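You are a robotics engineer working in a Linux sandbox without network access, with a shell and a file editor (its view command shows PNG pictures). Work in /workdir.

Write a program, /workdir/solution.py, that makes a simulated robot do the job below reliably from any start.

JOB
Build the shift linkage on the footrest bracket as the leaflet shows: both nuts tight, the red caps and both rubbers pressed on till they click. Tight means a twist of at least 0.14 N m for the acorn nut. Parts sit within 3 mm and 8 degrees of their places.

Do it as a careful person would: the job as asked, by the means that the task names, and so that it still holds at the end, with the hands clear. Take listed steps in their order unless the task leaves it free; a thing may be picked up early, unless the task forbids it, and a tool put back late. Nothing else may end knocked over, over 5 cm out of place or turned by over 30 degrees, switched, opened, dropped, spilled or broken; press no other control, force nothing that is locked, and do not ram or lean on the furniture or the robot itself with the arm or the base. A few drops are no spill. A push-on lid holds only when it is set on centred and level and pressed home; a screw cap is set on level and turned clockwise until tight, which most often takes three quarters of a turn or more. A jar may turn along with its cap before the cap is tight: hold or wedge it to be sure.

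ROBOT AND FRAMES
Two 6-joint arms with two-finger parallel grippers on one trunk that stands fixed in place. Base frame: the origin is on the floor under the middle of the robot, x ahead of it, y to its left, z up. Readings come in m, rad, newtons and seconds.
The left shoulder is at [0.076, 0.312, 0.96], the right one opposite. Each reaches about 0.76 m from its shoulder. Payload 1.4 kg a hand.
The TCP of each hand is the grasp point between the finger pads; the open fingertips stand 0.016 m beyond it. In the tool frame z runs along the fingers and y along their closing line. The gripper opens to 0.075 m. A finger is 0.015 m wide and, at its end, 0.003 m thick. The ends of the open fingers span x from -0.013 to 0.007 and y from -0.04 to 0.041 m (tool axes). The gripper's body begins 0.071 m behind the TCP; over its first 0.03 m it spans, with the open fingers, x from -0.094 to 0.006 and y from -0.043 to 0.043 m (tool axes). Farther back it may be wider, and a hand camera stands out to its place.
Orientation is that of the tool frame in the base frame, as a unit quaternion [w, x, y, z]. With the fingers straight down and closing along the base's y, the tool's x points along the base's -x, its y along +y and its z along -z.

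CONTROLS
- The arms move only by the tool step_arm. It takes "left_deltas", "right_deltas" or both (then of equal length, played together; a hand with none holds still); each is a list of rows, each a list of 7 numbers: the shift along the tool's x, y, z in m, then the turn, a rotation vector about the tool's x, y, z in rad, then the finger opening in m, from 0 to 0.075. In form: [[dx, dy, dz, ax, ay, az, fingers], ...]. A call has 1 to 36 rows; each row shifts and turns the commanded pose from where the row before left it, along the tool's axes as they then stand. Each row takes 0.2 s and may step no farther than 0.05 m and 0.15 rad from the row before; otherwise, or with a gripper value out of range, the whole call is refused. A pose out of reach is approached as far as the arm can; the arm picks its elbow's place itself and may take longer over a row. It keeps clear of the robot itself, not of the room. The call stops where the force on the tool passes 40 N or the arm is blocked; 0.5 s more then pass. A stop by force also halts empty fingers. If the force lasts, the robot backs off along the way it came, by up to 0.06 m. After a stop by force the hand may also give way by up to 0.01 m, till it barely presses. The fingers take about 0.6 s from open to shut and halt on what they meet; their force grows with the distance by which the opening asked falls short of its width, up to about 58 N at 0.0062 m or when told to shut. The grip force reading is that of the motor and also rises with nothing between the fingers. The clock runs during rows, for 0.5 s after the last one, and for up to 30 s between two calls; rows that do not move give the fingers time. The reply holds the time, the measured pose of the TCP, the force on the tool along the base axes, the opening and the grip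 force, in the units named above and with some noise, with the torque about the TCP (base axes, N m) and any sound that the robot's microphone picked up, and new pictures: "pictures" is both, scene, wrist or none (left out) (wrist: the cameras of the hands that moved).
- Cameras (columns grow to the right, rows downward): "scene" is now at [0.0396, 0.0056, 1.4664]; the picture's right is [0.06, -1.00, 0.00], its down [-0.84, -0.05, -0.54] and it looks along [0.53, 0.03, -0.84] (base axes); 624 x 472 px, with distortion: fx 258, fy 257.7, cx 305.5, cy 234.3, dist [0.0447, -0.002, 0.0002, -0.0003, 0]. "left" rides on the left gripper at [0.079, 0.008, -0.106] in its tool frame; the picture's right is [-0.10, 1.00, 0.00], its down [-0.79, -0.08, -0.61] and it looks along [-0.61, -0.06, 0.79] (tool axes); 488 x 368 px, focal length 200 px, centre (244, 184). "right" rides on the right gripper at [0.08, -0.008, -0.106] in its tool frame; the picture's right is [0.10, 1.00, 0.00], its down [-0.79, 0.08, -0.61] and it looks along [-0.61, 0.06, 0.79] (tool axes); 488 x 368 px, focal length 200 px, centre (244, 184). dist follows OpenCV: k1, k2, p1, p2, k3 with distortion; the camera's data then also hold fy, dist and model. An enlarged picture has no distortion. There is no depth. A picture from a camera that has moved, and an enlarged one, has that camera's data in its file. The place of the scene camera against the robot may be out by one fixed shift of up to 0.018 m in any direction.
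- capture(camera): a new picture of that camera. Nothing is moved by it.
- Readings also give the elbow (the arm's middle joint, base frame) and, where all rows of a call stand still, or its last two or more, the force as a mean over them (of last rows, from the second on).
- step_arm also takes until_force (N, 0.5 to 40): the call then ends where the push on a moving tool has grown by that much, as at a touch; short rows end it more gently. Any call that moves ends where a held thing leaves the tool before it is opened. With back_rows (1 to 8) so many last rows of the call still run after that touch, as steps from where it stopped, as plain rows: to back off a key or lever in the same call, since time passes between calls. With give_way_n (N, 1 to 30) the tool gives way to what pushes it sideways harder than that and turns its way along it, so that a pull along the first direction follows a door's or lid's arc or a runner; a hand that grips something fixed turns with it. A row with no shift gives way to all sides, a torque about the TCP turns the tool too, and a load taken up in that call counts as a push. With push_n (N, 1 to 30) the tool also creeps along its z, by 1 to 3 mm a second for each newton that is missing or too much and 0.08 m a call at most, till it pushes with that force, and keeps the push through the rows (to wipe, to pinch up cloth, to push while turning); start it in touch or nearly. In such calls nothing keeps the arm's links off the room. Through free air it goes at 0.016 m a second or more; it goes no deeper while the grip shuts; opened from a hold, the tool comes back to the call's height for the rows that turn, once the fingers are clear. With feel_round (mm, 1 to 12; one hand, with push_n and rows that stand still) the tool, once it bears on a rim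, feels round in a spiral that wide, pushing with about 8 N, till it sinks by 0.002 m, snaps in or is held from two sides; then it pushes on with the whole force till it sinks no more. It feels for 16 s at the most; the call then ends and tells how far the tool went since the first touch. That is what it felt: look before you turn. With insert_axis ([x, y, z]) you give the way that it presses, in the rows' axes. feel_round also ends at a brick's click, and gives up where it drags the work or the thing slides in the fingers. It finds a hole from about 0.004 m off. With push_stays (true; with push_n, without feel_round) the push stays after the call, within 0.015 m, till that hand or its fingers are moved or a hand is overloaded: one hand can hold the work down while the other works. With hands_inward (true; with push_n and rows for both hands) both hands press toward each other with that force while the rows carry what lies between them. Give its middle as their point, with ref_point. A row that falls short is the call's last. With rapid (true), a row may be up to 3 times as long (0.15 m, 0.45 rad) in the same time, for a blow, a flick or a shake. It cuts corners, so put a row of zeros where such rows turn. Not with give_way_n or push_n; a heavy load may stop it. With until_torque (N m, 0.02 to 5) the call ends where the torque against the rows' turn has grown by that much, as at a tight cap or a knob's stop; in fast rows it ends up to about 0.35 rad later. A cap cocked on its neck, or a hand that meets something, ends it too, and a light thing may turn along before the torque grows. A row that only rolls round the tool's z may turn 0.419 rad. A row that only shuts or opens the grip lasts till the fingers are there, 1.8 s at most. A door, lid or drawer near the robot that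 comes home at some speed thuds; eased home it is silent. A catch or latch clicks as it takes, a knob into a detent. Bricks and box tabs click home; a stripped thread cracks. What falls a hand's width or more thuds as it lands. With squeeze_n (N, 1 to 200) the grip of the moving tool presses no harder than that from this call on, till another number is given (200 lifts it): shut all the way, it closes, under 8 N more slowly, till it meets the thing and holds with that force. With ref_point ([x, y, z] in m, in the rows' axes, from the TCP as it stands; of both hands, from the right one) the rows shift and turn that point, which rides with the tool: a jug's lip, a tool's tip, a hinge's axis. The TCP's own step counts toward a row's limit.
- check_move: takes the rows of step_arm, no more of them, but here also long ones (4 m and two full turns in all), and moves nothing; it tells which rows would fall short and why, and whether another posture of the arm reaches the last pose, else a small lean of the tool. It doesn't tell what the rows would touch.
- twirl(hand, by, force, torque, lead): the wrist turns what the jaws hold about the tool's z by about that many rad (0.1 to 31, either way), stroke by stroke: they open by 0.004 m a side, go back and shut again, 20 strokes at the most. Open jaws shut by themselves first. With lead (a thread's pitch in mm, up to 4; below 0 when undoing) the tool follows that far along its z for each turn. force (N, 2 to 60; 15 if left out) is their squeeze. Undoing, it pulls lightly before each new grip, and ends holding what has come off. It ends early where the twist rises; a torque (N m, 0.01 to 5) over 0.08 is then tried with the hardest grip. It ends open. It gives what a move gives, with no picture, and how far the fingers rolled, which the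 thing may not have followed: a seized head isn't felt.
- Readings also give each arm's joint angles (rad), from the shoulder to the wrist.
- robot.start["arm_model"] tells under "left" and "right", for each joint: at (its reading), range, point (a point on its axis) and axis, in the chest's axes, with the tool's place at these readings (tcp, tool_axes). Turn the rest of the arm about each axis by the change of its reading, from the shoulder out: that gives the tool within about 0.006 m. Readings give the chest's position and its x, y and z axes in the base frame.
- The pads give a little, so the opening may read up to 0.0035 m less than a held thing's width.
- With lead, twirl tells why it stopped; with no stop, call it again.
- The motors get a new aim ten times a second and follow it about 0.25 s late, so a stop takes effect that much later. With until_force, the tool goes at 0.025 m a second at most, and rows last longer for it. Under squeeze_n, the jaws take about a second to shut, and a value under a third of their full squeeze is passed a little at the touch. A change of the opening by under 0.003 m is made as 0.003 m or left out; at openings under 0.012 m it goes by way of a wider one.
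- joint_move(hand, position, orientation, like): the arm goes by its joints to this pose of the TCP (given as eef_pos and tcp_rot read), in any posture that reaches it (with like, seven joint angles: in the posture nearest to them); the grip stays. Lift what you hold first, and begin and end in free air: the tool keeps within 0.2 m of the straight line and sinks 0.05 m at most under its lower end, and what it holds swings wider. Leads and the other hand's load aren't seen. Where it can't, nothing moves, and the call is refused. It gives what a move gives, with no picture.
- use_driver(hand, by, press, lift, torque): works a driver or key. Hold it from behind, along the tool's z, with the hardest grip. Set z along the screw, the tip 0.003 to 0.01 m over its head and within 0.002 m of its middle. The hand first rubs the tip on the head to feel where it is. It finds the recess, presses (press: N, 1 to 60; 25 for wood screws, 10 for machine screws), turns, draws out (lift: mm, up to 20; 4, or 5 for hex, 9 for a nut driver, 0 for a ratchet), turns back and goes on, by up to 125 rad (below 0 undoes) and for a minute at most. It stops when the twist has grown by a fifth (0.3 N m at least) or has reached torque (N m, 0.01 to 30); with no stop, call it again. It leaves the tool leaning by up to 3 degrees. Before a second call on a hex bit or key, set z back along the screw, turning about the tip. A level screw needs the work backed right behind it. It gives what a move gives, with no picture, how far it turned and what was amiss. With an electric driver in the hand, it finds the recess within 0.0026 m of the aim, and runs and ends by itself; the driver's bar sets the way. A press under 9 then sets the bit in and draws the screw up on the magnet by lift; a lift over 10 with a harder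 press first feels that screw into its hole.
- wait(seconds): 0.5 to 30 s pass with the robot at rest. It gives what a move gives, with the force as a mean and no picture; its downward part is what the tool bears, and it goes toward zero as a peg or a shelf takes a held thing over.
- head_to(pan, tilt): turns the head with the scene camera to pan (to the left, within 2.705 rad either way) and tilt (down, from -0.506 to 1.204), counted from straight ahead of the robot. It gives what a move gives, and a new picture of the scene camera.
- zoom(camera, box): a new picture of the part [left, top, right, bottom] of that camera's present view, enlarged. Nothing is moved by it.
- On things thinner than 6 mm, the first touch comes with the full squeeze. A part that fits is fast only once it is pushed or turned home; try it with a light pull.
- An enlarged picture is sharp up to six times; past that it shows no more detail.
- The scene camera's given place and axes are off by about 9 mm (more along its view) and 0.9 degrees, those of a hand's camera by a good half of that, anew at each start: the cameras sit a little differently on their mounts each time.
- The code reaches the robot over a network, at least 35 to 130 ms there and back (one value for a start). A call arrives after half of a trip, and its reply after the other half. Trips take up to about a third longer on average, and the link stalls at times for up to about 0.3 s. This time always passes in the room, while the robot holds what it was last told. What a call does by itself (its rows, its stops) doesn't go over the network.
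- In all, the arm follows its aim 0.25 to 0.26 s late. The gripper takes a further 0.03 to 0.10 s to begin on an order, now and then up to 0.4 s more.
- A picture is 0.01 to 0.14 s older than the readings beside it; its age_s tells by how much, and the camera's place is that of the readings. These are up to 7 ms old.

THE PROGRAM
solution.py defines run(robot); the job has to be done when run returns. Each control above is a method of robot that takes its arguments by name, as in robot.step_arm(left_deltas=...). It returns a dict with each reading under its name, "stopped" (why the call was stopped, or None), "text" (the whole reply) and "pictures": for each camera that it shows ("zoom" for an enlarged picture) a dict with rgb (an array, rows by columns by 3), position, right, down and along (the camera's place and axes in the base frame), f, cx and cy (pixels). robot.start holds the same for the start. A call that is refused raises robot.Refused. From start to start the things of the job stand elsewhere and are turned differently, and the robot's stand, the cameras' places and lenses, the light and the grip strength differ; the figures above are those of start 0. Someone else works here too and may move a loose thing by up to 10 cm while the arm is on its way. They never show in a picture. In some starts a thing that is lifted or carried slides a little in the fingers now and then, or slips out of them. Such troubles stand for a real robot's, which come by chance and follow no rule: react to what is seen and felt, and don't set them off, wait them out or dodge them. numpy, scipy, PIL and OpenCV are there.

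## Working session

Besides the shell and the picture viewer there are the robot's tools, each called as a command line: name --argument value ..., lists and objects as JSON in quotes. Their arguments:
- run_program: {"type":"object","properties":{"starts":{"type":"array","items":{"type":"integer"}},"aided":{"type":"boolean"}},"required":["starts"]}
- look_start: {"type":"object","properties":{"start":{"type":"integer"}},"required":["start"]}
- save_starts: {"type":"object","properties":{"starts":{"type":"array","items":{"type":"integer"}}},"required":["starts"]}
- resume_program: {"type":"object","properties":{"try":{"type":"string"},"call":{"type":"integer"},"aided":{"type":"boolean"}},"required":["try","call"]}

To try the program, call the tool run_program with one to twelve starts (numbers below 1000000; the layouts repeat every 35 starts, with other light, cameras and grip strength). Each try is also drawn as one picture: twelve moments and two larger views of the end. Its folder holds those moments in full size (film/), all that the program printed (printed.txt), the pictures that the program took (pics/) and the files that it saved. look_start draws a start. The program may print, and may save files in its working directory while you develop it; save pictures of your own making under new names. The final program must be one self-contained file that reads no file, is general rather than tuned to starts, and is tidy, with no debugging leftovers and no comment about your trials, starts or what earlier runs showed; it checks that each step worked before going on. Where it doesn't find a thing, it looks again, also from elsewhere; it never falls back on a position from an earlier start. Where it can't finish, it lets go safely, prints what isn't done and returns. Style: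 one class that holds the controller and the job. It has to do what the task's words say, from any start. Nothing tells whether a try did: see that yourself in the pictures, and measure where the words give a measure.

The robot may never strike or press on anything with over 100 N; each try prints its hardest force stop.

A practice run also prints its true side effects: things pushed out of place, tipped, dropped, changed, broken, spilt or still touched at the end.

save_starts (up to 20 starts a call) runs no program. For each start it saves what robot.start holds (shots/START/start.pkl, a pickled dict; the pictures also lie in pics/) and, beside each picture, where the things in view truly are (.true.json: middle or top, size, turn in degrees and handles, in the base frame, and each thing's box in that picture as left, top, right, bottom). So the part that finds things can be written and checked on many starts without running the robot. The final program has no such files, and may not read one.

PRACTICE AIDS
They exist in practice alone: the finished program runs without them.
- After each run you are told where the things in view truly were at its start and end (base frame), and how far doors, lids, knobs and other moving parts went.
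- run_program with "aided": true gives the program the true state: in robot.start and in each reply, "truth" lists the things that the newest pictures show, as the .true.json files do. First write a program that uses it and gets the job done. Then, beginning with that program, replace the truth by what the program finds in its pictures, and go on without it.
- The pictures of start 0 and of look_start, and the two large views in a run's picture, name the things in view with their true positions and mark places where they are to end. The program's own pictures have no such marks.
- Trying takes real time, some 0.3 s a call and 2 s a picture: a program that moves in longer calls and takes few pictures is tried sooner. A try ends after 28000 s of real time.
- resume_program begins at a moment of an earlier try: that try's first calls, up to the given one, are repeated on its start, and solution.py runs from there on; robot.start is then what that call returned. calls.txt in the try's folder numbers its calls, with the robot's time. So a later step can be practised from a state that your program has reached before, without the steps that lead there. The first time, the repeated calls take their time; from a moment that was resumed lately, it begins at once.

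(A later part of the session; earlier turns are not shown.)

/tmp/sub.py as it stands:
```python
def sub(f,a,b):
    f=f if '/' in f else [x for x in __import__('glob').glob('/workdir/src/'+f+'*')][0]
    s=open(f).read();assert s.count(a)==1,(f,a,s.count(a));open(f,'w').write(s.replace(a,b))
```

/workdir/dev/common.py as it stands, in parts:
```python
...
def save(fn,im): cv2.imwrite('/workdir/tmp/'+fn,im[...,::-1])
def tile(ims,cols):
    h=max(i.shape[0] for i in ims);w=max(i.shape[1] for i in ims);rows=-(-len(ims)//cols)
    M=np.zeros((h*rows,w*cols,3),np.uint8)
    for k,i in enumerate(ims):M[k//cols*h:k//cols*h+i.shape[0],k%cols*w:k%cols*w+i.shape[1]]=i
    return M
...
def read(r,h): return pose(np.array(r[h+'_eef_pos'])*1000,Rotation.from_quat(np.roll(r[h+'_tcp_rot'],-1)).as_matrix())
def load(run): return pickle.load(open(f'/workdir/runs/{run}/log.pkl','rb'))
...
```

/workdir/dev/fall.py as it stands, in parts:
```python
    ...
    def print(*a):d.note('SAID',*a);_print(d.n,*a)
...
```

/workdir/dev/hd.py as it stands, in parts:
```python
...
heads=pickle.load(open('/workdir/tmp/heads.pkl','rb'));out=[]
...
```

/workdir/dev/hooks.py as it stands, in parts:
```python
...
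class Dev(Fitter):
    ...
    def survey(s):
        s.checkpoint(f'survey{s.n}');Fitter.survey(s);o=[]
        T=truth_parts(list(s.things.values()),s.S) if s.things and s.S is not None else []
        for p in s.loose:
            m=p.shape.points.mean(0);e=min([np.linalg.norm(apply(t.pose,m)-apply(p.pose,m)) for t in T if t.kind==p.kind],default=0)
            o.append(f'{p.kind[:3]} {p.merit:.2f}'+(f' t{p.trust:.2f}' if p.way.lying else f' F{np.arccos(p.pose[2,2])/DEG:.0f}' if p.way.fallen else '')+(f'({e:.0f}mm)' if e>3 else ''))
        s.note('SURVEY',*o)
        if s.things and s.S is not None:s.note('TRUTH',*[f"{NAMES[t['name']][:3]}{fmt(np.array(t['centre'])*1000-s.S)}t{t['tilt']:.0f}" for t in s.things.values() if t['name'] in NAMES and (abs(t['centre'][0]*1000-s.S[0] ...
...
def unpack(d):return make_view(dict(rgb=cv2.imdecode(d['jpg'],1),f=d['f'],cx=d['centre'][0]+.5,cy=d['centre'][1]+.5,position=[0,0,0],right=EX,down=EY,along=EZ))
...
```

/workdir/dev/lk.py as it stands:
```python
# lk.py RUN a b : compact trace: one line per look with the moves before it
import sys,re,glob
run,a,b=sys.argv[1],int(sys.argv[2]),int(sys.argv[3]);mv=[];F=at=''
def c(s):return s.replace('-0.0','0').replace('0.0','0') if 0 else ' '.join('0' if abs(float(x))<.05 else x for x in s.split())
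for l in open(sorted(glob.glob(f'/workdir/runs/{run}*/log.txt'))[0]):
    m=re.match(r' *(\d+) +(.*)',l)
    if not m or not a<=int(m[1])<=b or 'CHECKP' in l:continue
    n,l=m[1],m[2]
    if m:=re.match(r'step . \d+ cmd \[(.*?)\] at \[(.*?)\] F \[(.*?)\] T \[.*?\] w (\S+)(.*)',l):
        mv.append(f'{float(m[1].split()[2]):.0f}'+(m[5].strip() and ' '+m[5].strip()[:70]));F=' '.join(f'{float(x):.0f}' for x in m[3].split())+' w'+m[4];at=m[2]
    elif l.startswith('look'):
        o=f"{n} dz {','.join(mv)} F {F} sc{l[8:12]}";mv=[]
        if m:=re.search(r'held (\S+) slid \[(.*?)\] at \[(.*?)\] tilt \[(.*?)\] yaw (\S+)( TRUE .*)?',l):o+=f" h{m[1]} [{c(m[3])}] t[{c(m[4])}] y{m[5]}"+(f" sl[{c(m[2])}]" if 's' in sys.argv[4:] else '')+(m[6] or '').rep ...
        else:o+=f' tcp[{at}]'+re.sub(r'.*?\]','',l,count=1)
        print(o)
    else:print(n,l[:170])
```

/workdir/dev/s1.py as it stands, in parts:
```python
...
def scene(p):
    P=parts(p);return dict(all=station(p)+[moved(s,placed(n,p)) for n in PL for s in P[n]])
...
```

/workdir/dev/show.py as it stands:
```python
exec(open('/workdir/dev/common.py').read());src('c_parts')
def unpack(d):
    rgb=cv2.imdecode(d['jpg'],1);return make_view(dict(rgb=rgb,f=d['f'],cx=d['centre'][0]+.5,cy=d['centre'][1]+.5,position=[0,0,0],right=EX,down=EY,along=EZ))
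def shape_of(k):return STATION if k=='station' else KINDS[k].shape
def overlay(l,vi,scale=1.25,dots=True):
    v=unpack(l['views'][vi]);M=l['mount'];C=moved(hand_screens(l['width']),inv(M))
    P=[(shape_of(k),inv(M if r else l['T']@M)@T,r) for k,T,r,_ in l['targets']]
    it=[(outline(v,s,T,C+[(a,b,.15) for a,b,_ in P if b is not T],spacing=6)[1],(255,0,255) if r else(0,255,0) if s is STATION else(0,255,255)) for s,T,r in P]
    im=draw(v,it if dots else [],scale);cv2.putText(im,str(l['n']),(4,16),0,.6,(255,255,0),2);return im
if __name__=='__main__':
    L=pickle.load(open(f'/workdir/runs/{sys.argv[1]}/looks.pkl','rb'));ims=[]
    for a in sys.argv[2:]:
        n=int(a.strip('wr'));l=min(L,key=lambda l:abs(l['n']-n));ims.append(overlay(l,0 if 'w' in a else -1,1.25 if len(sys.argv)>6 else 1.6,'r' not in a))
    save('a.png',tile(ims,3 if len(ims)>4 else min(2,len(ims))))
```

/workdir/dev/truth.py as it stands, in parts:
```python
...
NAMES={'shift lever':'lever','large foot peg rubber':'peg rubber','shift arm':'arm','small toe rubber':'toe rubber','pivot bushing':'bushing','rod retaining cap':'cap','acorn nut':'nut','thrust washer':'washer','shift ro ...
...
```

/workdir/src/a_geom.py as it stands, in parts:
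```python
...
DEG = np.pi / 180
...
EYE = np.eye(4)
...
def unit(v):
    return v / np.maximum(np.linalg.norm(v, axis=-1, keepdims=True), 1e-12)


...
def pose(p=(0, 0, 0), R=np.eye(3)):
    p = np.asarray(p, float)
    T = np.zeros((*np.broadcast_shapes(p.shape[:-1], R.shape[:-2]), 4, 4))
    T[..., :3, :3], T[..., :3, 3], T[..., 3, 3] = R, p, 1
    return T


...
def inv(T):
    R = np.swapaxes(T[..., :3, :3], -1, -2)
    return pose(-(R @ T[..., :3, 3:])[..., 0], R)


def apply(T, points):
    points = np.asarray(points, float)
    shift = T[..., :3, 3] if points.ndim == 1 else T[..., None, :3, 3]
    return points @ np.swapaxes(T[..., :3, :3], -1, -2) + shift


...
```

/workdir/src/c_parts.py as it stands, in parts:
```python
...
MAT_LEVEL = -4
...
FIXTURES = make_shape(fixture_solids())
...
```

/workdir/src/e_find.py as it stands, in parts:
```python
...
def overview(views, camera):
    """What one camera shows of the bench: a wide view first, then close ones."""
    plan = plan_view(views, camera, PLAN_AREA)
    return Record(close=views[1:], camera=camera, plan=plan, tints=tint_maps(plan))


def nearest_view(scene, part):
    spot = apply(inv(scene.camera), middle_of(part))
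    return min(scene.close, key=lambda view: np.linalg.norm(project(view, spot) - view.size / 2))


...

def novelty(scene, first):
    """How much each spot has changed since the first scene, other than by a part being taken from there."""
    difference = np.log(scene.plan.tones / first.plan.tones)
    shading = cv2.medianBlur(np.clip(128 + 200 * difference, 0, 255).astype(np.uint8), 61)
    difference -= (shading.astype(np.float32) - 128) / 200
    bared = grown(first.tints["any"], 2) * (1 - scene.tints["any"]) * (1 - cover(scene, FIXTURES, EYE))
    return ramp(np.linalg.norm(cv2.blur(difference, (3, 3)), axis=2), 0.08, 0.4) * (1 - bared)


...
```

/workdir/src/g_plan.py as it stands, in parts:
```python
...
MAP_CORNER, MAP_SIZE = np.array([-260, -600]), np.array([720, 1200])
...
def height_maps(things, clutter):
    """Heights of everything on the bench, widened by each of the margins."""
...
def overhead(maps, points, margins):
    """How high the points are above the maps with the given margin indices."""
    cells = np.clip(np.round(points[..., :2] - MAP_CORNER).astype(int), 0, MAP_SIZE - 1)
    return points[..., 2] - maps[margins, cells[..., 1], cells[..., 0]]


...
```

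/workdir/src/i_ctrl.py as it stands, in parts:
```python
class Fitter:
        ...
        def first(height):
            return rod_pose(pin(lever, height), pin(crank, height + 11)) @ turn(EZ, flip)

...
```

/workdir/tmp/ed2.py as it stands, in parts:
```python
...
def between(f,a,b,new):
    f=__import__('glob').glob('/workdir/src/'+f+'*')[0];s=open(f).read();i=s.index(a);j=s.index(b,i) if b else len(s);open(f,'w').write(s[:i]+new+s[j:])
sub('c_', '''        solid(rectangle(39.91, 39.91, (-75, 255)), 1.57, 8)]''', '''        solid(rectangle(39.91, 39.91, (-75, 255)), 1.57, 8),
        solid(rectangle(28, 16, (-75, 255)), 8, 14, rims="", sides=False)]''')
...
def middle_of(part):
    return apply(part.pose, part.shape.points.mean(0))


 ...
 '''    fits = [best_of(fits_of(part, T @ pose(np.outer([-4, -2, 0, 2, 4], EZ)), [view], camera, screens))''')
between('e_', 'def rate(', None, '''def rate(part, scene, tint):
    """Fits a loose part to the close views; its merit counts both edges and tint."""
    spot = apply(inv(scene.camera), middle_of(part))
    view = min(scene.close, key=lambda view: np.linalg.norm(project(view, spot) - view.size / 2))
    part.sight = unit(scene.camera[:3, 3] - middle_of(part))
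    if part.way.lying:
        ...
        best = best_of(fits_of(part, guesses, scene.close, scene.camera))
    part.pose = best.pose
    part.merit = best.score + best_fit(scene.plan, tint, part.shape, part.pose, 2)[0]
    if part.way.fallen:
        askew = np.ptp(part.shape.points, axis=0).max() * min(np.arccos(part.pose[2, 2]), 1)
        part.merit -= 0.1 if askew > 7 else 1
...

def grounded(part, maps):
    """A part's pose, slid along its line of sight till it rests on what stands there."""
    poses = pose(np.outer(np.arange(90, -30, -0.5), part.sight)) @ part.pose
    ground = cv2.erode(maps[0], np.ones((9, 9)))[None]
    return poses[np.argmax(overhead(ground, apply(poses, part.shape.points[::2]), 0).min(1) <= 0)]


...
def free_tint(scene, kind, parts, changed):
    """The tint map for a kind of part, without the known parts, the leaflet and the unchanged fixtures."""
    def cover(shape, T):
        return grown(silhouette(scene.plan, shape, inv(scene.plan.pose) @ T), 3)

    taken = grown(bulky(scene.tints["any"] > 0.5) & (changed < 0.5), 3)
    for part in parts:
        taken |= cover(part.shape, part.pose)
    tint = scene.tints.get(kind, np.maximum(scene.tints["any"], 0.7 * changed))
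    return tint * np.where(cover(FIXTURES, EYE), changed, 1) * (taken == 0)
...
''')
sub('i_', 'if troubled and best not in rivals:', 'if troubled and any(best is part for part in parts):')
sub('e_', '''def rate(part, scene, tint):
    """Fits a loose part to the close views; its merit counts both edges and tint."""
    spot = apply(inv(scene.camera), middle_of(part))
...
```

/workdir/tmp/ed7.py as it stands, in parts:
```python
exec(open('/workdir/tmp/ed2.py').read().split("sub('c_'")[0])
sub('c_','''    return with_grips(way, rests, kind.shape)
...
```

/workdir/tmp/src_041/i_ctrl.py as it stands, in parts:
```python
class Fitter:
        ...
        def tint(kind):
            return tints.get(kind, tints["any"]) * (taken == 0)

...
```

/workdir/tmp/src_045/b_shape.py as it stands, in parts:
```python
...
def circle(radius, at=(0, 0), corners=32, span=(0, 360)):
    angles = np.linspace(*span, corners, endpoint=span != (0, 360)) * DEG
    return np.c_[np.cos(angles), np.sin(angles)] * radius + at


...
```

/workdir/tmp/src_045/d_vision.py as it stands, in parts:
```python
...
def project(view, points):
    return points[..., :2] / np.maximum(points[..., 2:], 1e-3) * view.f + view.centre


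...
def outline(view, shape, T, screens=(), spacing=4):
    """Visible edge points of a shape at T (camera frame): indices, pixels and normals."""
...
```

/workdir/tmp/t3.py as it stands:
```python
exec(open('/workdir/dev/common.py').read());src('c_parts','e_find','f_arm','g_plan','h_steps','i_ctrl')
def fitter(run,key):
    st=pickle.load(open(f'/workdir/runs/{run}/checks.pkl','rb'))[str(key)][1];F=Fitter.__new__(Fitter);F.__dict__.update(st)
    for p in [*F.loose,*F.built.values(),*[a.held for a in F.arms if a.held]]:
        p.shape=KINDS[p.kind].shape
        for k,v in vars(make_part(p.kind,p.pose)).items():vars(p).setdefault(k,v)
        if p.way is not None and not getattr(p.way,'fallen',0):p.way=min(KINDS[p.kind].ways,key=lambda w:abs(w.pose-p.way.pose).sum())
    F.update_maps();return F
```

run_program --starts '[0,1,2,3]' --aided true

```text
start 0: the program ran to its end; ended at 620 s after 605 calls; force stops 0; side effects: none; picture: runs/046_start0/film.png
truly, at the start (base frame, m): pivot bushing middle [0.426, 0.427, 0.748], turned 52.0 degrees; shift lever middle [0.562, 0.321, 0.768], turned -105.0 degrees; thrust washer middle [0.44, 0.335, 0.759], turned -90.0 degrees; shift arm middle [0.533, -0.126, 0.76], turned 9.0 degrees; shift rod middle [0.635, 0.07, 0.764], turned -90.0 degrees; acorn nut middle [0.5, 0.27, 0.753], turned -90.0 degrees; acorn nut middle [0.492, -0.315, 0.749], turned 164.0 degrees; rod retaining cap middle [0.678, 0.247, 0.751], turned 144.0 degrees; rod retaining cap middle [0.502, -0.274, 0.747], turned 4.0 degrees; small toe rubber middle [0.476, -0.116, 0.754], turned -101.0 degrees; large foot peg rubber middle [0.657, -0.168, 0.76], turned -170.0 degrees; lock spring middle [0.487, -0.46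, 0.756], turned -90.0 degrees; washer rest middle [0.44, 0.335, 0.751], turned -90.0 degrees; adjuster nut middle [0.486, -0.38, 0.752], turned -90.0 degrees; release parts board middle [0.523, -0.45, 0.75], turned -90.0 degrees; outer release ramp middle [0.543, -0.505, 0.752], turned -90.0 degrees
truly, at the end (base frame, m): pivot bushing middle [0.42, 0.271, 0.752], turned -17.0 degrees; shift lever middle [0.596, 0.214, 0.768], turned 46.0 degrees; thrust washer middle [0.458, 0.301, 0.745], turned -86.0 degrees; shift arm middle [0.533, -0.126, 0.76], turned 9.0 degrees; shift rod middle [0.589, 0.074, 0.763], turned -115.0 degrees; acorn nut middle [0.498, 0.265, 0.753], turned -82.0 degrees; acorn nut middle [0.492, -0.315, 0.749], turned 164.0 degrees; rod retaining cap middle [0.678, 0.247, 0.751], turned 144.0 degrees; rod retaining cap middle [0.502, -0.274, 0.747], turned 4.0 degrees; small toe rubber middle [0.476, -0.116, 0.754], turned -101.0 degrees; large foot peg rubber middle [0.657, -0.168, 0.76], turned -170.0 degrees; lock spring middle [0.487, -0.46, 0.756], turned -90.0 degrees; washer rest middle [0.44, 0.335, 0.751], turned -90.0 degrees; adjuster nut middle [0.486, -0.38, 0.752], turned -90.0 degrees; release parts board middle [0.523, -0.45, 0.75], turned -90.0 degrees; outer release ramp middle [0.543, -0.505, 0.752], turned -90.0 degrees
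83 83 bushing true [-8.0 213.0 11.0]t112 seen [-7.6 213.8 11.3]t113m1.63
129 129 bushing the fingers did not shut on the bushing
138 138 bushing true [-5.0 212.0 11.0]t112 seen [-5.6 212.6 11.7]t111m1.57
224 224 bushing true [-75.0 185.0 11.0]t112 seen [-75.7 185.1 11.4]t113m1.54
307 307 bushing true [-85.0 195.0 11.0]t112 seen [-85.0 195.9 11.4]t114m1.65
385 385 bushing true [-95.0 191.0 8.0]t0 seen [-94.7 192.0 7.9]t0m1.84
423 423 washer true [-56.0 222.0 5.0]t18 seen [-56.1 222.2 6.4]t22m1.52
453 453 washer the fingers did not shut on the washer
462 462 washer true [-57.0 221.0 1.0]t0 seen [-57.1 221.9 1.5]t0m1.69
500 500 lever true [81.0 134.0 24.0]t0 seen [80.3 134.0 24.0]t0m1.29
562 562 rod true [74.0 -6.0 19.0]t1 seen [70.7 -8.1 22.9]t33m1.20
568 568 rod the left arm cannot reach that far
577 577 rod true [74.0 -6.0 19.0]t1 seen [70.6 -8.1 23.0]t33m1.21
596 596 rod the rod is not where it was seen
605 605 rod true [74.0 -6.0 19.0]t1 seen [72.7 -7.9 19.9]t0m1.19
878s real 185s cpu

start 1: the program ran to its end; ended at 509 s after 482 calls; force stops 0; side effects: none; picture: runs/046_start1/film.png
truly, at the start (base frame, m): pivot bushing middle [0.385, 0.429, 0.748], turned 31.0 degrees; shift lever middle [0.462, 0.321, 0.768], turned -105.0 degrees; thrust washer middle [0.34, 0.335, 0.759], turned -90.0 degrees; shift arm middle [0.438, -0.101, 0.76], turned 99.0 degrees; shift rod middle [0.535, 0.07, 0.764], turned -90.0 degrees; acorn nut middle [0.421, 0.25, 0.753], turned 61.0 degrees; acorn nut middle [0.354, -0.307, 0.749], turned 111.0 degrees; rod retaining cap middle [0.54, 0.25, 0.751], turned -90.0 degrees; rod retaining cap middle [0.446, -0.184, 0.751], turned 149.0 degrees; small toe rubber middle [0.61, -0.109, 0.75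], turned -8.0 degrees; large foot peg rubber middle [0.48, -0.228, 0.76], turned 95.0 degrees; footrest bracket middle [0.415, 0.08, 0.797], turned -90.0 degrees; blue job tray middle [0.44, 0.08, 0.746], turned -90.0 degrees; washer rest middle [0.34, 0.335, 0.751], turned -90.0 degrees; adjuster nut middle [0.386, -0.38, 0.752], turned -90.0 degrees; rod rest middle [0.535, 0.07, 0.752], turned -90.0 degrees
truly, at the end (base frame, m): pivot bushing middle [0.398, 0.304, 0.752], turned 114.0 degrees; shift lever middle [0.463, 0.322, 0.768], turned -105.0 degrees; thrust washer middle [0.34, 0.335, 0.759], turned -90.0 degrees; shift arm middle [0.452, -0.055, 0.767], turned -86.0 degrees; shift rod middle [0.535, 0.07, 0.764], turned -90.0 degrees; acorn nut middle [0.327, 0.262, 0.753], turned 117.0 degrees; acorn nut middle [0.354, -0.307, 0.749], turned 111.0 degrees; rod retaining cap middle [0.54, 0.25, 0.751], turned -90.0 degrees; rod retaining cap middle [0.437, -0.198, 0.751], turned -53.0 degrees; small toe rubber middle [0.61, -0.109, 0.75], turned -8.0 degrees; large foot peg rubber middle [0.48, -0.228, 0.76], turned 95.0 degrees; lock spring middle [0.387, -0.46, 0.756], turned -90.0 degrees; adjuster nut middle [0.386, -0.38, 0.752], turned -90.0 degrees; washer rest middle [0.34, 0.335, 0.751], turned -90.0 degrees; release parts board middle [0.423, -0.45, 0.75], turned -90.0 degrees; outer release ramp middle [0.443, -0.505, 0.752], turned -90.0 degrees
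85 85 cap true [125.0 170.0 7.0]t0 [22.0 -278.0 7.0]t180 seen [23.8 -279.3 6.9]t0m1.83 [125.9 170.7 6.8]t0m1.81
138 138 bushing true [-7.0 223.0 8.0]t0 seen [-7.1 223.5 7.8]t0m1.85
206 206 nut true [20.0 223.0 9.0]t90 [-61.0 -387.0 5.0]t0 seen [-60.9 -387.5 5.4]t0m1.43 [20.0 222.5 10.0]t88m1.40
302 302 nut true [16.0 208.0 9.0]t90 [-61.0 -387.0 5.0]t0 seen [-61.0 -387.5 5.4]t0m1.43 [15.9 208.7 9.9]t89m1.35
381 381 nut true [-88.0 182.0 9.0]t0 [-61.0 -387.0 5.0]t0 seen [-88.4 181.8 9.4]t0m1.65 [-60.9 -387.6 5.4]t0m1.46
425 425 arm true [37.0 -135.0 23.0]t89 seen [21.0 -133.7 26.7]t172m1.01
441 441 arm the arm is not where it was seen
450 450 arm true [37.0 -135.0 23.0]t89 seen [19.2 -134.0 25.8]t92m1.08
450 450 arm no grip brings the arm to its place
458 458 arm true [37.0 -135.0 23.0]t89 seen [19.7 -134.2 25.2]t92m1.10
458 458 arm no grip brings the arm to its place
466 466 arm true [37.0 -135.0 23.0]t89 seen [19.2 -132.9 27.0]t91m1.04
466 466 arm no grip brings the arm to its place
474 474 arm true [37.0 -135.0 23.0]t89 seen [19.4 -133.1 26.5]t91m1.08
474 474 arm no grip brings the arm to its place
482 482 arm true [37.0 -135.0 23.0]t89 seen [19.9 -134.2 25.2]t92m1.11
482 482 arm no grip brings the arm to its place
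758s real 168s cpu

start 2: the program ran to its end; ended at 555 s after 510 calls; force stops 0; side effects: none; picture: runs/046_start2/film.png
truly, at the start (base frame, m): pivot bushing middle [0.41, 0.48, 0.748], turned 34.0 degrees; shift lever middle [0.512, 0.371, 0.768], turned -105.0 degrees; thrust washer middle [0.39, 0.385, 0.759], turned -90.0 degrees; shift arm middle [0.46, -0.073, 0.76], turned -131.0 degrees; shift rod middle [0.585, 0.12, 0.764], turned -90.0 degrees; acorn nut middle [0.453, 0.299, 0.753], turned 12.0 degrees; acorn nut middle [0.562, -0.264, 0.749], turned 126.0 degrees; rod retaining cap middle [0.628, 0.307, 0.751], turned -15.0 degrees; rod retaining cap middle [0.561, -0.186, 0.751], turned -73.0 degrees; small toe rubber middle [0.53, -0.089, 0.754], turned 40.0 degrees; large foot peg rubber middle [0.613, -0.129, 0.76], turned -2.0 degrees; lock spring middle [0.437, -0.41, 0.756], turned -90.0 degrees; adjuster nut middle [0.436, -0.33, 0.752], turned -90.0 degrees; release parts board middle [0.473, -0.4, 0.75], turned -90.0 degrees; outer release ramp middle [0.493, -0.455, 0.752], turned -90.0 degrees; inner release ramp middle [0.497, -0.356, 0.752], turned 65.0 degrees
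truly, at the end (base frame, m): pivot bushing middle [0.442, 0.363, 0.752], turned 115.0 degrees; shift lever middle [0.566, 0.344, 0.768], turned 91.0 degrees; thrust washer middle [0.412, 0.353, 0.745], turned -92.0 degrees; shift arm middle [0.46, -0.073, 0.76], turned -132.0 degrees; shift rod middle [0.544, 0.13, 0.763], turned -65.0 degrees; acorn nut middle [0.453, 0.299, 0.753], turned 11.0 degrees; acorn nut middle [0.562, -0.264, 0.749], turned 126.0 degrees; rod retaining cap middle [0.628, 0.307, 0.751], turned -16.0 degrees; rod retaining cap middle [0.561, -0.186, 0.751], turned -73.0 degrees; small toe rubber middle [0.53, -0.089, 0.754], turned 40.0 degrees; large foot peg rubber middle [0.613, -0.129, 0.76], turned -2.0 degrees; washer rest middle [0.389, 0.387, 0.751], turned -88.0 degrees; lock spring middle [0.437, -0.41, 0.756], turned -90.0 degrees; adjuster nut middle [0.436, -0.33, 0.752], turned -90.0 degrees; outer release ramp middle [0.493, -0.455, 0.752], turned -90.0 degrees; release parts board middle [0.473, -0.4, 0.75], turned -90.0 degrees
83 83 bushing true [-23.0 233.0 8.0]t0 seen [-23.2 233.3 7.8]t0m1.84
127 127 washer true [-53.0 223.0 1.0]t0 seen [-52.9 223.1 1.4]t0m1.72
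171 171 lever true [101.0 214.0 24.0]t0 seen [100.8 213.9 23.9]t0m1.59
209 209 rod true [79.0 0.0 19.0]t1 seen [70.9 -1.1 30.7]t30m1.38
234 234 rod the left arm cannot reach that far
243 243 rod true [79.0 0.0 19.0]t1 seen [70.7 -1.1 31.0]t30m1.40
292 292 rod the rod is not where it was seen
301 301 rod true [79.0 0.0 19.0]t1 seen [71.0 -1.0 30.5]t30m1.39
347 347 rod the fingers did not shut on the rod
356 356 rod true [79.0 0.0 19.0]t1 seen [70.3 -1.2 31.4]t29m1.37
396 396 rod the rod is not where it was seen
405 405 rod true [79.0 0.0 19.0]t1 seen [70.6 -1.1 31.0]t30m1.39
455 455 rod the fingers did not shut on the rod
464 464 rod true [79.0 0.0 19.0]t1 seen [70.8 -1.1 30.7]t30m1.37
509 509 rod the rod is not where it was seen
705s real 186s cpu

start 3: the program ran to its end; ended at 420 s after 437 calls; force stops 0; side effects: none; picture: runs/046_start3/film.png
truly, at the start (base frame, m): pivot bushing middle [0.38, 0.39, 0.752], turned -152.0 degrees; shift lever middle [0.533, 0.316, 0.768], turned -176.0 degrees; thrust washer middle [0.39, 0.335, 0.759], turned -90.0 degrees; shift arm middle [0.599, -0.133, 0.76], turned 180.0 degrees; shift rod middle [0.585, 0.07, 0.764], turned -90.0 degrees; acorn nut middle [0.434, 0.247, 0.753], turned -19.0 degrees; acorn nut middle [0.576, -0.227, 0.753], turned 144.0 degrees; rod retaining cap middle [0.627, 0.343, 0.751], turned -151.0 degrees; rod retaining cap middle [0.519, -0.185, 0.751], turned 166.0 degrees; small toe rubber middle [0.49, -0.09, 0.754], turned -126.0 degrees; large foot peg rubber middle [0.396, -0.315, 0.756], turned -83.0 degrees; footrest bracket middle [0.465, 0.08, 0.797], turned -90.0 degrees; blue job tray middle [0.49, 0.08, 0.746], turned -90.0 degrees; washer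 rest middle [0.39, 0.335, 0.751], turned -90.0 degrees; adjuster nut middle [0.436, -0.38, 0.752], turned -90.0 degrees; rod rest middle [0.585, 0.07, 0.752], turned -90.0 degrees
truly, at the end (base frame, m): pivot bushing middle [0.446, 0.348, 0.752], turned 110.0 degrees; shift lever middle [0.533, 0.316, 0.768], turned -176.0 degrees; thrust washer middle [0.411, 0.256, 0.745], turned -46.0 degrees; shift arm middle [0.599, -0.133, 0.76], turned 180.0 degrees; shift rod middle [0.382, 0.078, 0.748], turned -80.0 degrees; acorn nut middle [0.445, 0.282, 0.753], turned 86.0 degrees; acorn nut middle [0.576, -0.227, 0.753], turned 144.0 degrees; rod retaining cap middle [0.627, 0.343, 0.751], turned -151.0 degrees; rod retaining cap middle [0.519, -0.185, 0.751], turned 166.0 degrees; small toe rubber middle [0.49, -0.09, 0.754], turned -126.0 degrees; large foot peg rubber middle [0.396, -0.315, 0.756], turned -83.0 degrees; lock spring middle [0.437, -0.46, 0.756], turned -90.0 degrees; adjuster nut middle [0.436, -0.38, 0.752], turned -90.0 degrees; washer rest middle [0.39, 0.333, 0.751], turned -90.0 degrees; release parts board middle [0.473, -0.45, 0.75], turned -90.0 degrees; outer release ramp middle [0.493, -0.505, 0.752], turned -90.0 degrees
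91 91 bushing true [-1.0 186.0 11.0]t112 seen [-1.7 186.0 11.5]t111m1.59
148 148 bushing true [-19.0 268.0 8.0]t0 seen [-18.9 269.4 7.8]t0m1.82
215 215 nut true [-26.0 176.0 9.0]t90 [111.0 -307.0 9.0]t0 seen [111.6 -308.4 9.4]t0m1.41 [-27.1 176.3 10.1]t92m1.40
308 308 nut true [-20.0 202.0 9.0]t0 [111.0 -307.0 9.0]t0 seen [111.6 -308.4 9.4]t0m1.40 [-19.5 202.9 9.4]t0m1.36
350 350 rod true [74.0 22.0 21.0]t6 seen [72.5 22.0 23.1]t7m0.95
399 399 rod true [-83.0 -2.0 4.0]t0 seen [-82.3 -2.6 4.0]t0m1.32
437 437 washer true [-54.0 176.0 1.0]t0 seen [-53.7 177.0 1.4]t0m1.60
625s real 118s cpu
```

```bash
cd /workdir && rm -rf runs/046*/pics && cat > tmp/ed8.py <<'EOF'
exec(open('/workdir/tmp/ed2.py').read().split("sub('c_'")[0])
between('e_','def grounded(','def novelty(','''def terrain(parts):
    """Heights of the fixtures and of some parts, a little narrowed."""
    things = [(FIXTURES, EYE)] + [(part.shape, part.pose) for part in parts]
    return cv2.erode(height_maps(things, np.full(MAP_SIZE[::-1], MAT_LEVEL, np.int16))[0], np.ones((9, 9)))[None]


def grounded(part, ground):
    """A part's pose, slid along its line of sight to the lowest place at which it is clear of the ground."""
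    poses = pose(np.outer(np.arange(-30, 90, 0.5), part.sight)) @ part.pose
    return poses[np.argmax(overhead(ground, apply(poses, part.shape.points[::2]), 0).min(1) > -0.2)]


''')
sub('e_','''def rate(part, scene, tint):
    """Fits a loose part to the close views; its merit counts both edges and tint."""
    view = nearest_view(scene, part)
    part.sight = unit(scene.camera[:3, 3] - middle_of(part))
''','''def rate(part, scene, tint, ground=None):
    """Fits a loose part to the close views, and to the ground if that is given; its merit counts edges and tint."""
    view = nearest_view(scene, part)
    part.sight = unit(scene.camera[:3, 3] - middle_of(part))
    if ground is not None:
        part.pose = grounded(part, ground)
''')
sub('e_','''    part.pose = best.pose
    part.merit = best.score''','''    part.pose = best.pose
    if ground is not None:
        part.pose = grounded(part, ground)
    part.merit = best.score''')
sub('i_','''            if troubled and any(best is part for part in parts):
                best.pose = grounded(best, others)
''','')
sub('i_','''        for part in parts:
            rate(part, scene, tint)
        rivals''','''        ground = terrain(others) if troubled else None
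        for part in parts:
            rate(part, scene, tint, ground)
        rivals''')
EOF
python3 tmp/ed8.py; cat > dev/fg.py <<'EOF'
# fg.py run:checkpoint ... : redo the survey after a checkpoint, list candidates of the troubled kind, draw the best
__name__='x';exec(open('/workdir/dev/ff.py').read());exec(open('/workdir/tmp/t3.py').read().split('\n',1)[1]);ims=[];_rate=rate
for a in sys.argv[1:]:
    r,key=a.split(':');n=pickle.load(open(f'/workdir/runs/{r}/checks.pkl','rb'))[key][0];F=fitter(r,key);h=[h for h in pickle.load(open(f'/workdir/runs/{r}/heads.pkl','rb')) if h['n']>n][0]
    F.first_scene=overview([unpack(v) for v in F.first['views']],F.first['head']);V=[unpack(v) for v in h['views']];F.head=h['head'];F.head_views=lambda:V;F.park=lambda a:0;R=[];t0=time.time()
    def rate(p,*a):_rate(p,*a);R.append(p)
    F.survey();sc=overview(V,F.head)
    for kind in F.troubled:
        T=[t for t in h['things'] if NAMES.get(t['name'])==kind];c=lambda p:apply(p.pose,(p.shape.points.max(0)+p.shape.points.min(0))/2)
        def err(p):t=min(T,key=lambda t:np.linalg.norm(np.array(t['centre'])*1000-h['S']-c(p)));return f"{p.merit:.2f} t{np.arccos(min(1,p.pose[2,2]))/DEG:.0f}/{t['tilt']} e{np.linalg.norm(np.array(t['centre'])*1000-h['S']-c(p)):.0f}"
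        P=sorted([p for p in R if p.kind==kind],key=lambda p:-p.merit);print(a,f'{time.time()-t0:.0f}s',[err(p) for p in F.loose if p.kind==kind],'|',[err(p) for p in P[:7]])
        for p in [p for p in F.loose if p.kind==kind]:
            v=nearest_view(sc,p);u=project(v,apply(inv(F.head),c(p)));w=int(min(130,max(32,1.3*np.ptp(p.shape.points,axis=0).max())));k=160/w
            im=cv2.resize(cv2.getRectSubPix(v.rgb,(2*w,2*w),tuple(map(float,u))),(320,320),interpolation=cv2.INTER_CUBIC);im=(255*(im/255)**.7).astype(np.uint8)
            for q in outline(v,p.shape,inv(F.head)@p.pose)[1]:cv2.circle(im,tuple(((q-u+w)*k).round().astype(int)),1,(0,255,0),-1)
            ims.append(im)
save('a.png',tile(ims,min(4,len(ims))))
EOF
export OMP_NUM_THREADS=1; python3 dev/fg.py 046_start1:cap0 046_start1:arm0 046_start0:rod0 046_start2:rod0 046_start3:rod0 046_start0:washer0; grep -hE "PICK" runs/046_start0/log.txt | cut -c1-150 | sed -n 2,6p; python3 dev/lk.py 046_start0 138 216 | cut -c1-150 | tail -32
```

```text
046_start1:cap0 4s ['1.83 t0/180 e2', '1.81 t0/0 e1'] | ['1.83 t0/180 e2', '1.81 t0/0 e1', '1.81 t0/0 e1', '1.81 t0/0 e1', '1.75 t178/180 e1', '1.69 t179/180 e1', '1.68 t82/180 e1']
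046_start1:arm0 10s ['0.98 t92/89 e21'] | ['0.98 t92/89 e21', '0.96 t168/89 e16', '0.96 t92/89 e6', '0.95 t92/89 e22', '0.94 t172/89 e18', '0.91 t0/89 e11', '0.89 t86/89 e61']
046_start0:rod0 9s ['1.24 t33/1 e3'] | ['1.24 t33/1 e3', '1.23 t0/1 e1', '1.23 t0/1 e1', '1.15 t3/1 e4', '1.14 t28/1 e4', '1.11 t0/1 e3', '1.06 t3/1 e3']
046_start2:rod0 8s ['1.42 t0/1 e1'] | ['1.42 t0/1 e1', '1.41 t0/1 e1', '1.41 t0/1 e1', '1.33 t31/1 e15', '1.33 t31/1 e14', '0.73 t0/1 e265', '0.69 t0/1 e264']
046_start3:rod0 8s ['0.90 t0/6 e8'] | ['0.90 t0/6 e8', '0.89 t0/6 e8', '0.82 t25/6 e13', '0.71 t27/6 e15', '0.62 t0/6 e306', '0.62 t0/6 e289', '0.61 t0/6 e278']
046_start0:washer0 4s ['1.55 t22/18 e2'] | ['1.55 t22/18 e2', '1.54 t19/18 e1', '1.53 t19/18 e1', '1.48 t70/18 e10', '1.44 t69/18 e9', '1.39 t61/18 e8', '1.33 t0/18 e3']
  83 PICK bushing left cost 1.0 relay from [-14.4 216.4 14.3] z [-0.0 0.0 -10.0] x [-3.5 -9.4 -0.0] place z [5.8 -3.4 -7.4] x [-5.0 -8.7 -0.0] open 38
 138 PICK bushing left cost 1.0 relay from [-12.5 215.2 14.5] z [0.5 -4.8 -8.8] x [-9.9 1.0 -1.1] place z [6.8 -3.9 -6.2] x [-5.4 3.1 -7.8] open 42.7
 224 PICK bushing left cost 0.0 relay from [-82.0 188.8 14.5] z [0.0 -0.0 -10.0] x [-8.7 5.0 -0.0] place z [3.4 5.8 -7.4] x [-3.7 -6.4 -6.7] open 42.7
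 307 PICK bushing left cost 0.56 relay from [-88.7 189.7 14.6] z [-1.8 -2.9 -9.4] x [-4.9 -8.0 3.4] place z [7.8 0.0 -6.3] x [-6.3 -0.0 -7.8] open 42.
 393 PICK washer left cost 0.0 direct from [-75.9 256.7 13.8] z [-0.0 -0.0 -10.0] x [-10.0 0.0 0.0] place z [0.0 3.4 -9.4] x [-10.0 0.0 -0.0] open 42.
138 SURVEY rod 0.97 was 1.09 cap 1.87 cap 1.80 lev 1.57 peg 1.48 t0.17 arm 1.45 toe 1.58 t0.50 nut 1.32 nut 1.37 bus 1.57 F111(5mm)
138 TRUTH bus[-5.0 212.0 11.0]t112
138 bushing true [-5.0 212.0 11.0]t112 seen [-5.6 212.6 11.7]t111m1.57
138 SAID 138 bushing true [-5.0 212.0 11.0]t112 seen [-5.6 212.6 11.7]t111m1.57
138 PICK bushing left cost 1.0 relay from [-12.5 215.2 14.5] z [0.5 -4.8 -8.8] x [-9.9 1.0 -1.1] place z [6.8 -3.9 -6.2] x [-5.4 3.1 -7.8] open 42.7
141 dz -119 F -4 -1 0 w42.9/0 sc0.75 tcp[-10.3 241.1 69.8] aim 0.0 bushing 0.77 at [-11.1 214.0 13.4] 179.6
144 dz -18 F -4 -1 1 w42.9/0 sc0.75 tcp[-5.9 236.5 49.5] aim -1.0 bushing 0.78 at [-11.4 214.0 13.5] 176.0
148 dz 1,7 F -1 1 -0 w42.9/0 sc0.74 tcp[-6.3 234.5 51.5] aim -6.9 bushing 0.79 at [-11.3 213.9 13.3] 166.5
151 dz -0 F -1 -0 1 w42.9/0 sc0.78 tcp[-6.5 230.3 53.4] aim -5.4 bushing 0.76 at [-11.3 214.1 13.6] 169.2
155 dz -1,-5 F -2 -1 1 w42.9/0 sc0.78 tcp[-6.5 232.9 51.5] aim -1.7 bushing 0.79 at [-11.3 214.0 13.2] 175.2
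159 dz -18,-3 F 3 1 -0 w42.9/0 sc0.71 tcp[-7.7 225.9 31.3] aim -0.8 bushing 0.91 at [-11.3 214.1 13.6] 175.1
167 dz -6,-1,-1,-1,-1,-1 F -0 1 4 w42.9/0 sc0.69 tcp[-7.3 220.4 26.8] aim 7.1 bushing 0.85 at [-11.8 214.5 14.2] 172.3
172 dz -1,-1,-1 F 2 2 4 w42.9/0 sc0.71 tcp[-8.2 221.3 27.3] aim 10.2 bushing 0.87 at [-11.7 214.3 14.1] -173.7
180 dz 0,0,0,0,0,0 F 1 3 4 w42.9/0 sc0.70 tcp[-7.0 220.7 28.2] aim 11.0 bushing 0.91 at [-11.6 214.4 14.0] 174.5
184 dz -1,-0 F 2 3 5 w42.7/0 sc0.70 tcp[-8.4 219.2 27.2] aim 10.3 bushing 0.89 at [-11.8 215.1 14.7] 169.2
187 dz 0 {'squeeze_n': 30} F 3 2 4 w27.0/28 sc0.69 tcp[-12.2 218.7 24.6] aim 6.7 bushing 0.89 at [-12.9 213.0 14.7] 178.0
190 dz 25 F 2 0 -1 w27.0/28 sc0.70 h0.85 [-23.5 208.2 24.9] t[48.3 -19.6] y175.7 T [-17 206 20] t114 y-35
193 dz -27 F -0 1 -0 w27.0/27 sc0.61 h0.78 [-89.4 192.1 49.2] t[47.5 -25.7] y24.7 T [-84 189 51] t67 y14
196 dz -26 F -1 -1 2 w27.0/28 sc0.72 h0.86 [-91.6 191.5 21.1] t[46.1 -26.0] y20.1 T [-85 188 24] t66 y15
200 dz 2,6 F 0 0 1 w27.0/28 sc0.61 h0.91 [-88.4 193.6 26.4] t[46.8 -25.8] y20.8 T [-82 190 29] t68 y13
204 dz -3,-3 F -1 -0 1 w27.0/28 sc0.63 h0.90 [-89.2 193.8 22.6] t[46.5 -26.0] y20.2 T [-84 191 25] t68 y12
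207 dz -9 F 1 -0 -0 w27.0/28 sc0.62 h0.84 [-90.9 194.0 13.2] t[46.3 -26.1] y19.5 T [-85 191 16] t69 y11
212 dz 0,0,0 F -0 0 0 w27.0/28 sc0.63 h0.84 [-90.3 193.8 13.1] t[46.4 -26.6] y20.1 T [-84 191 16] t69 y9
```

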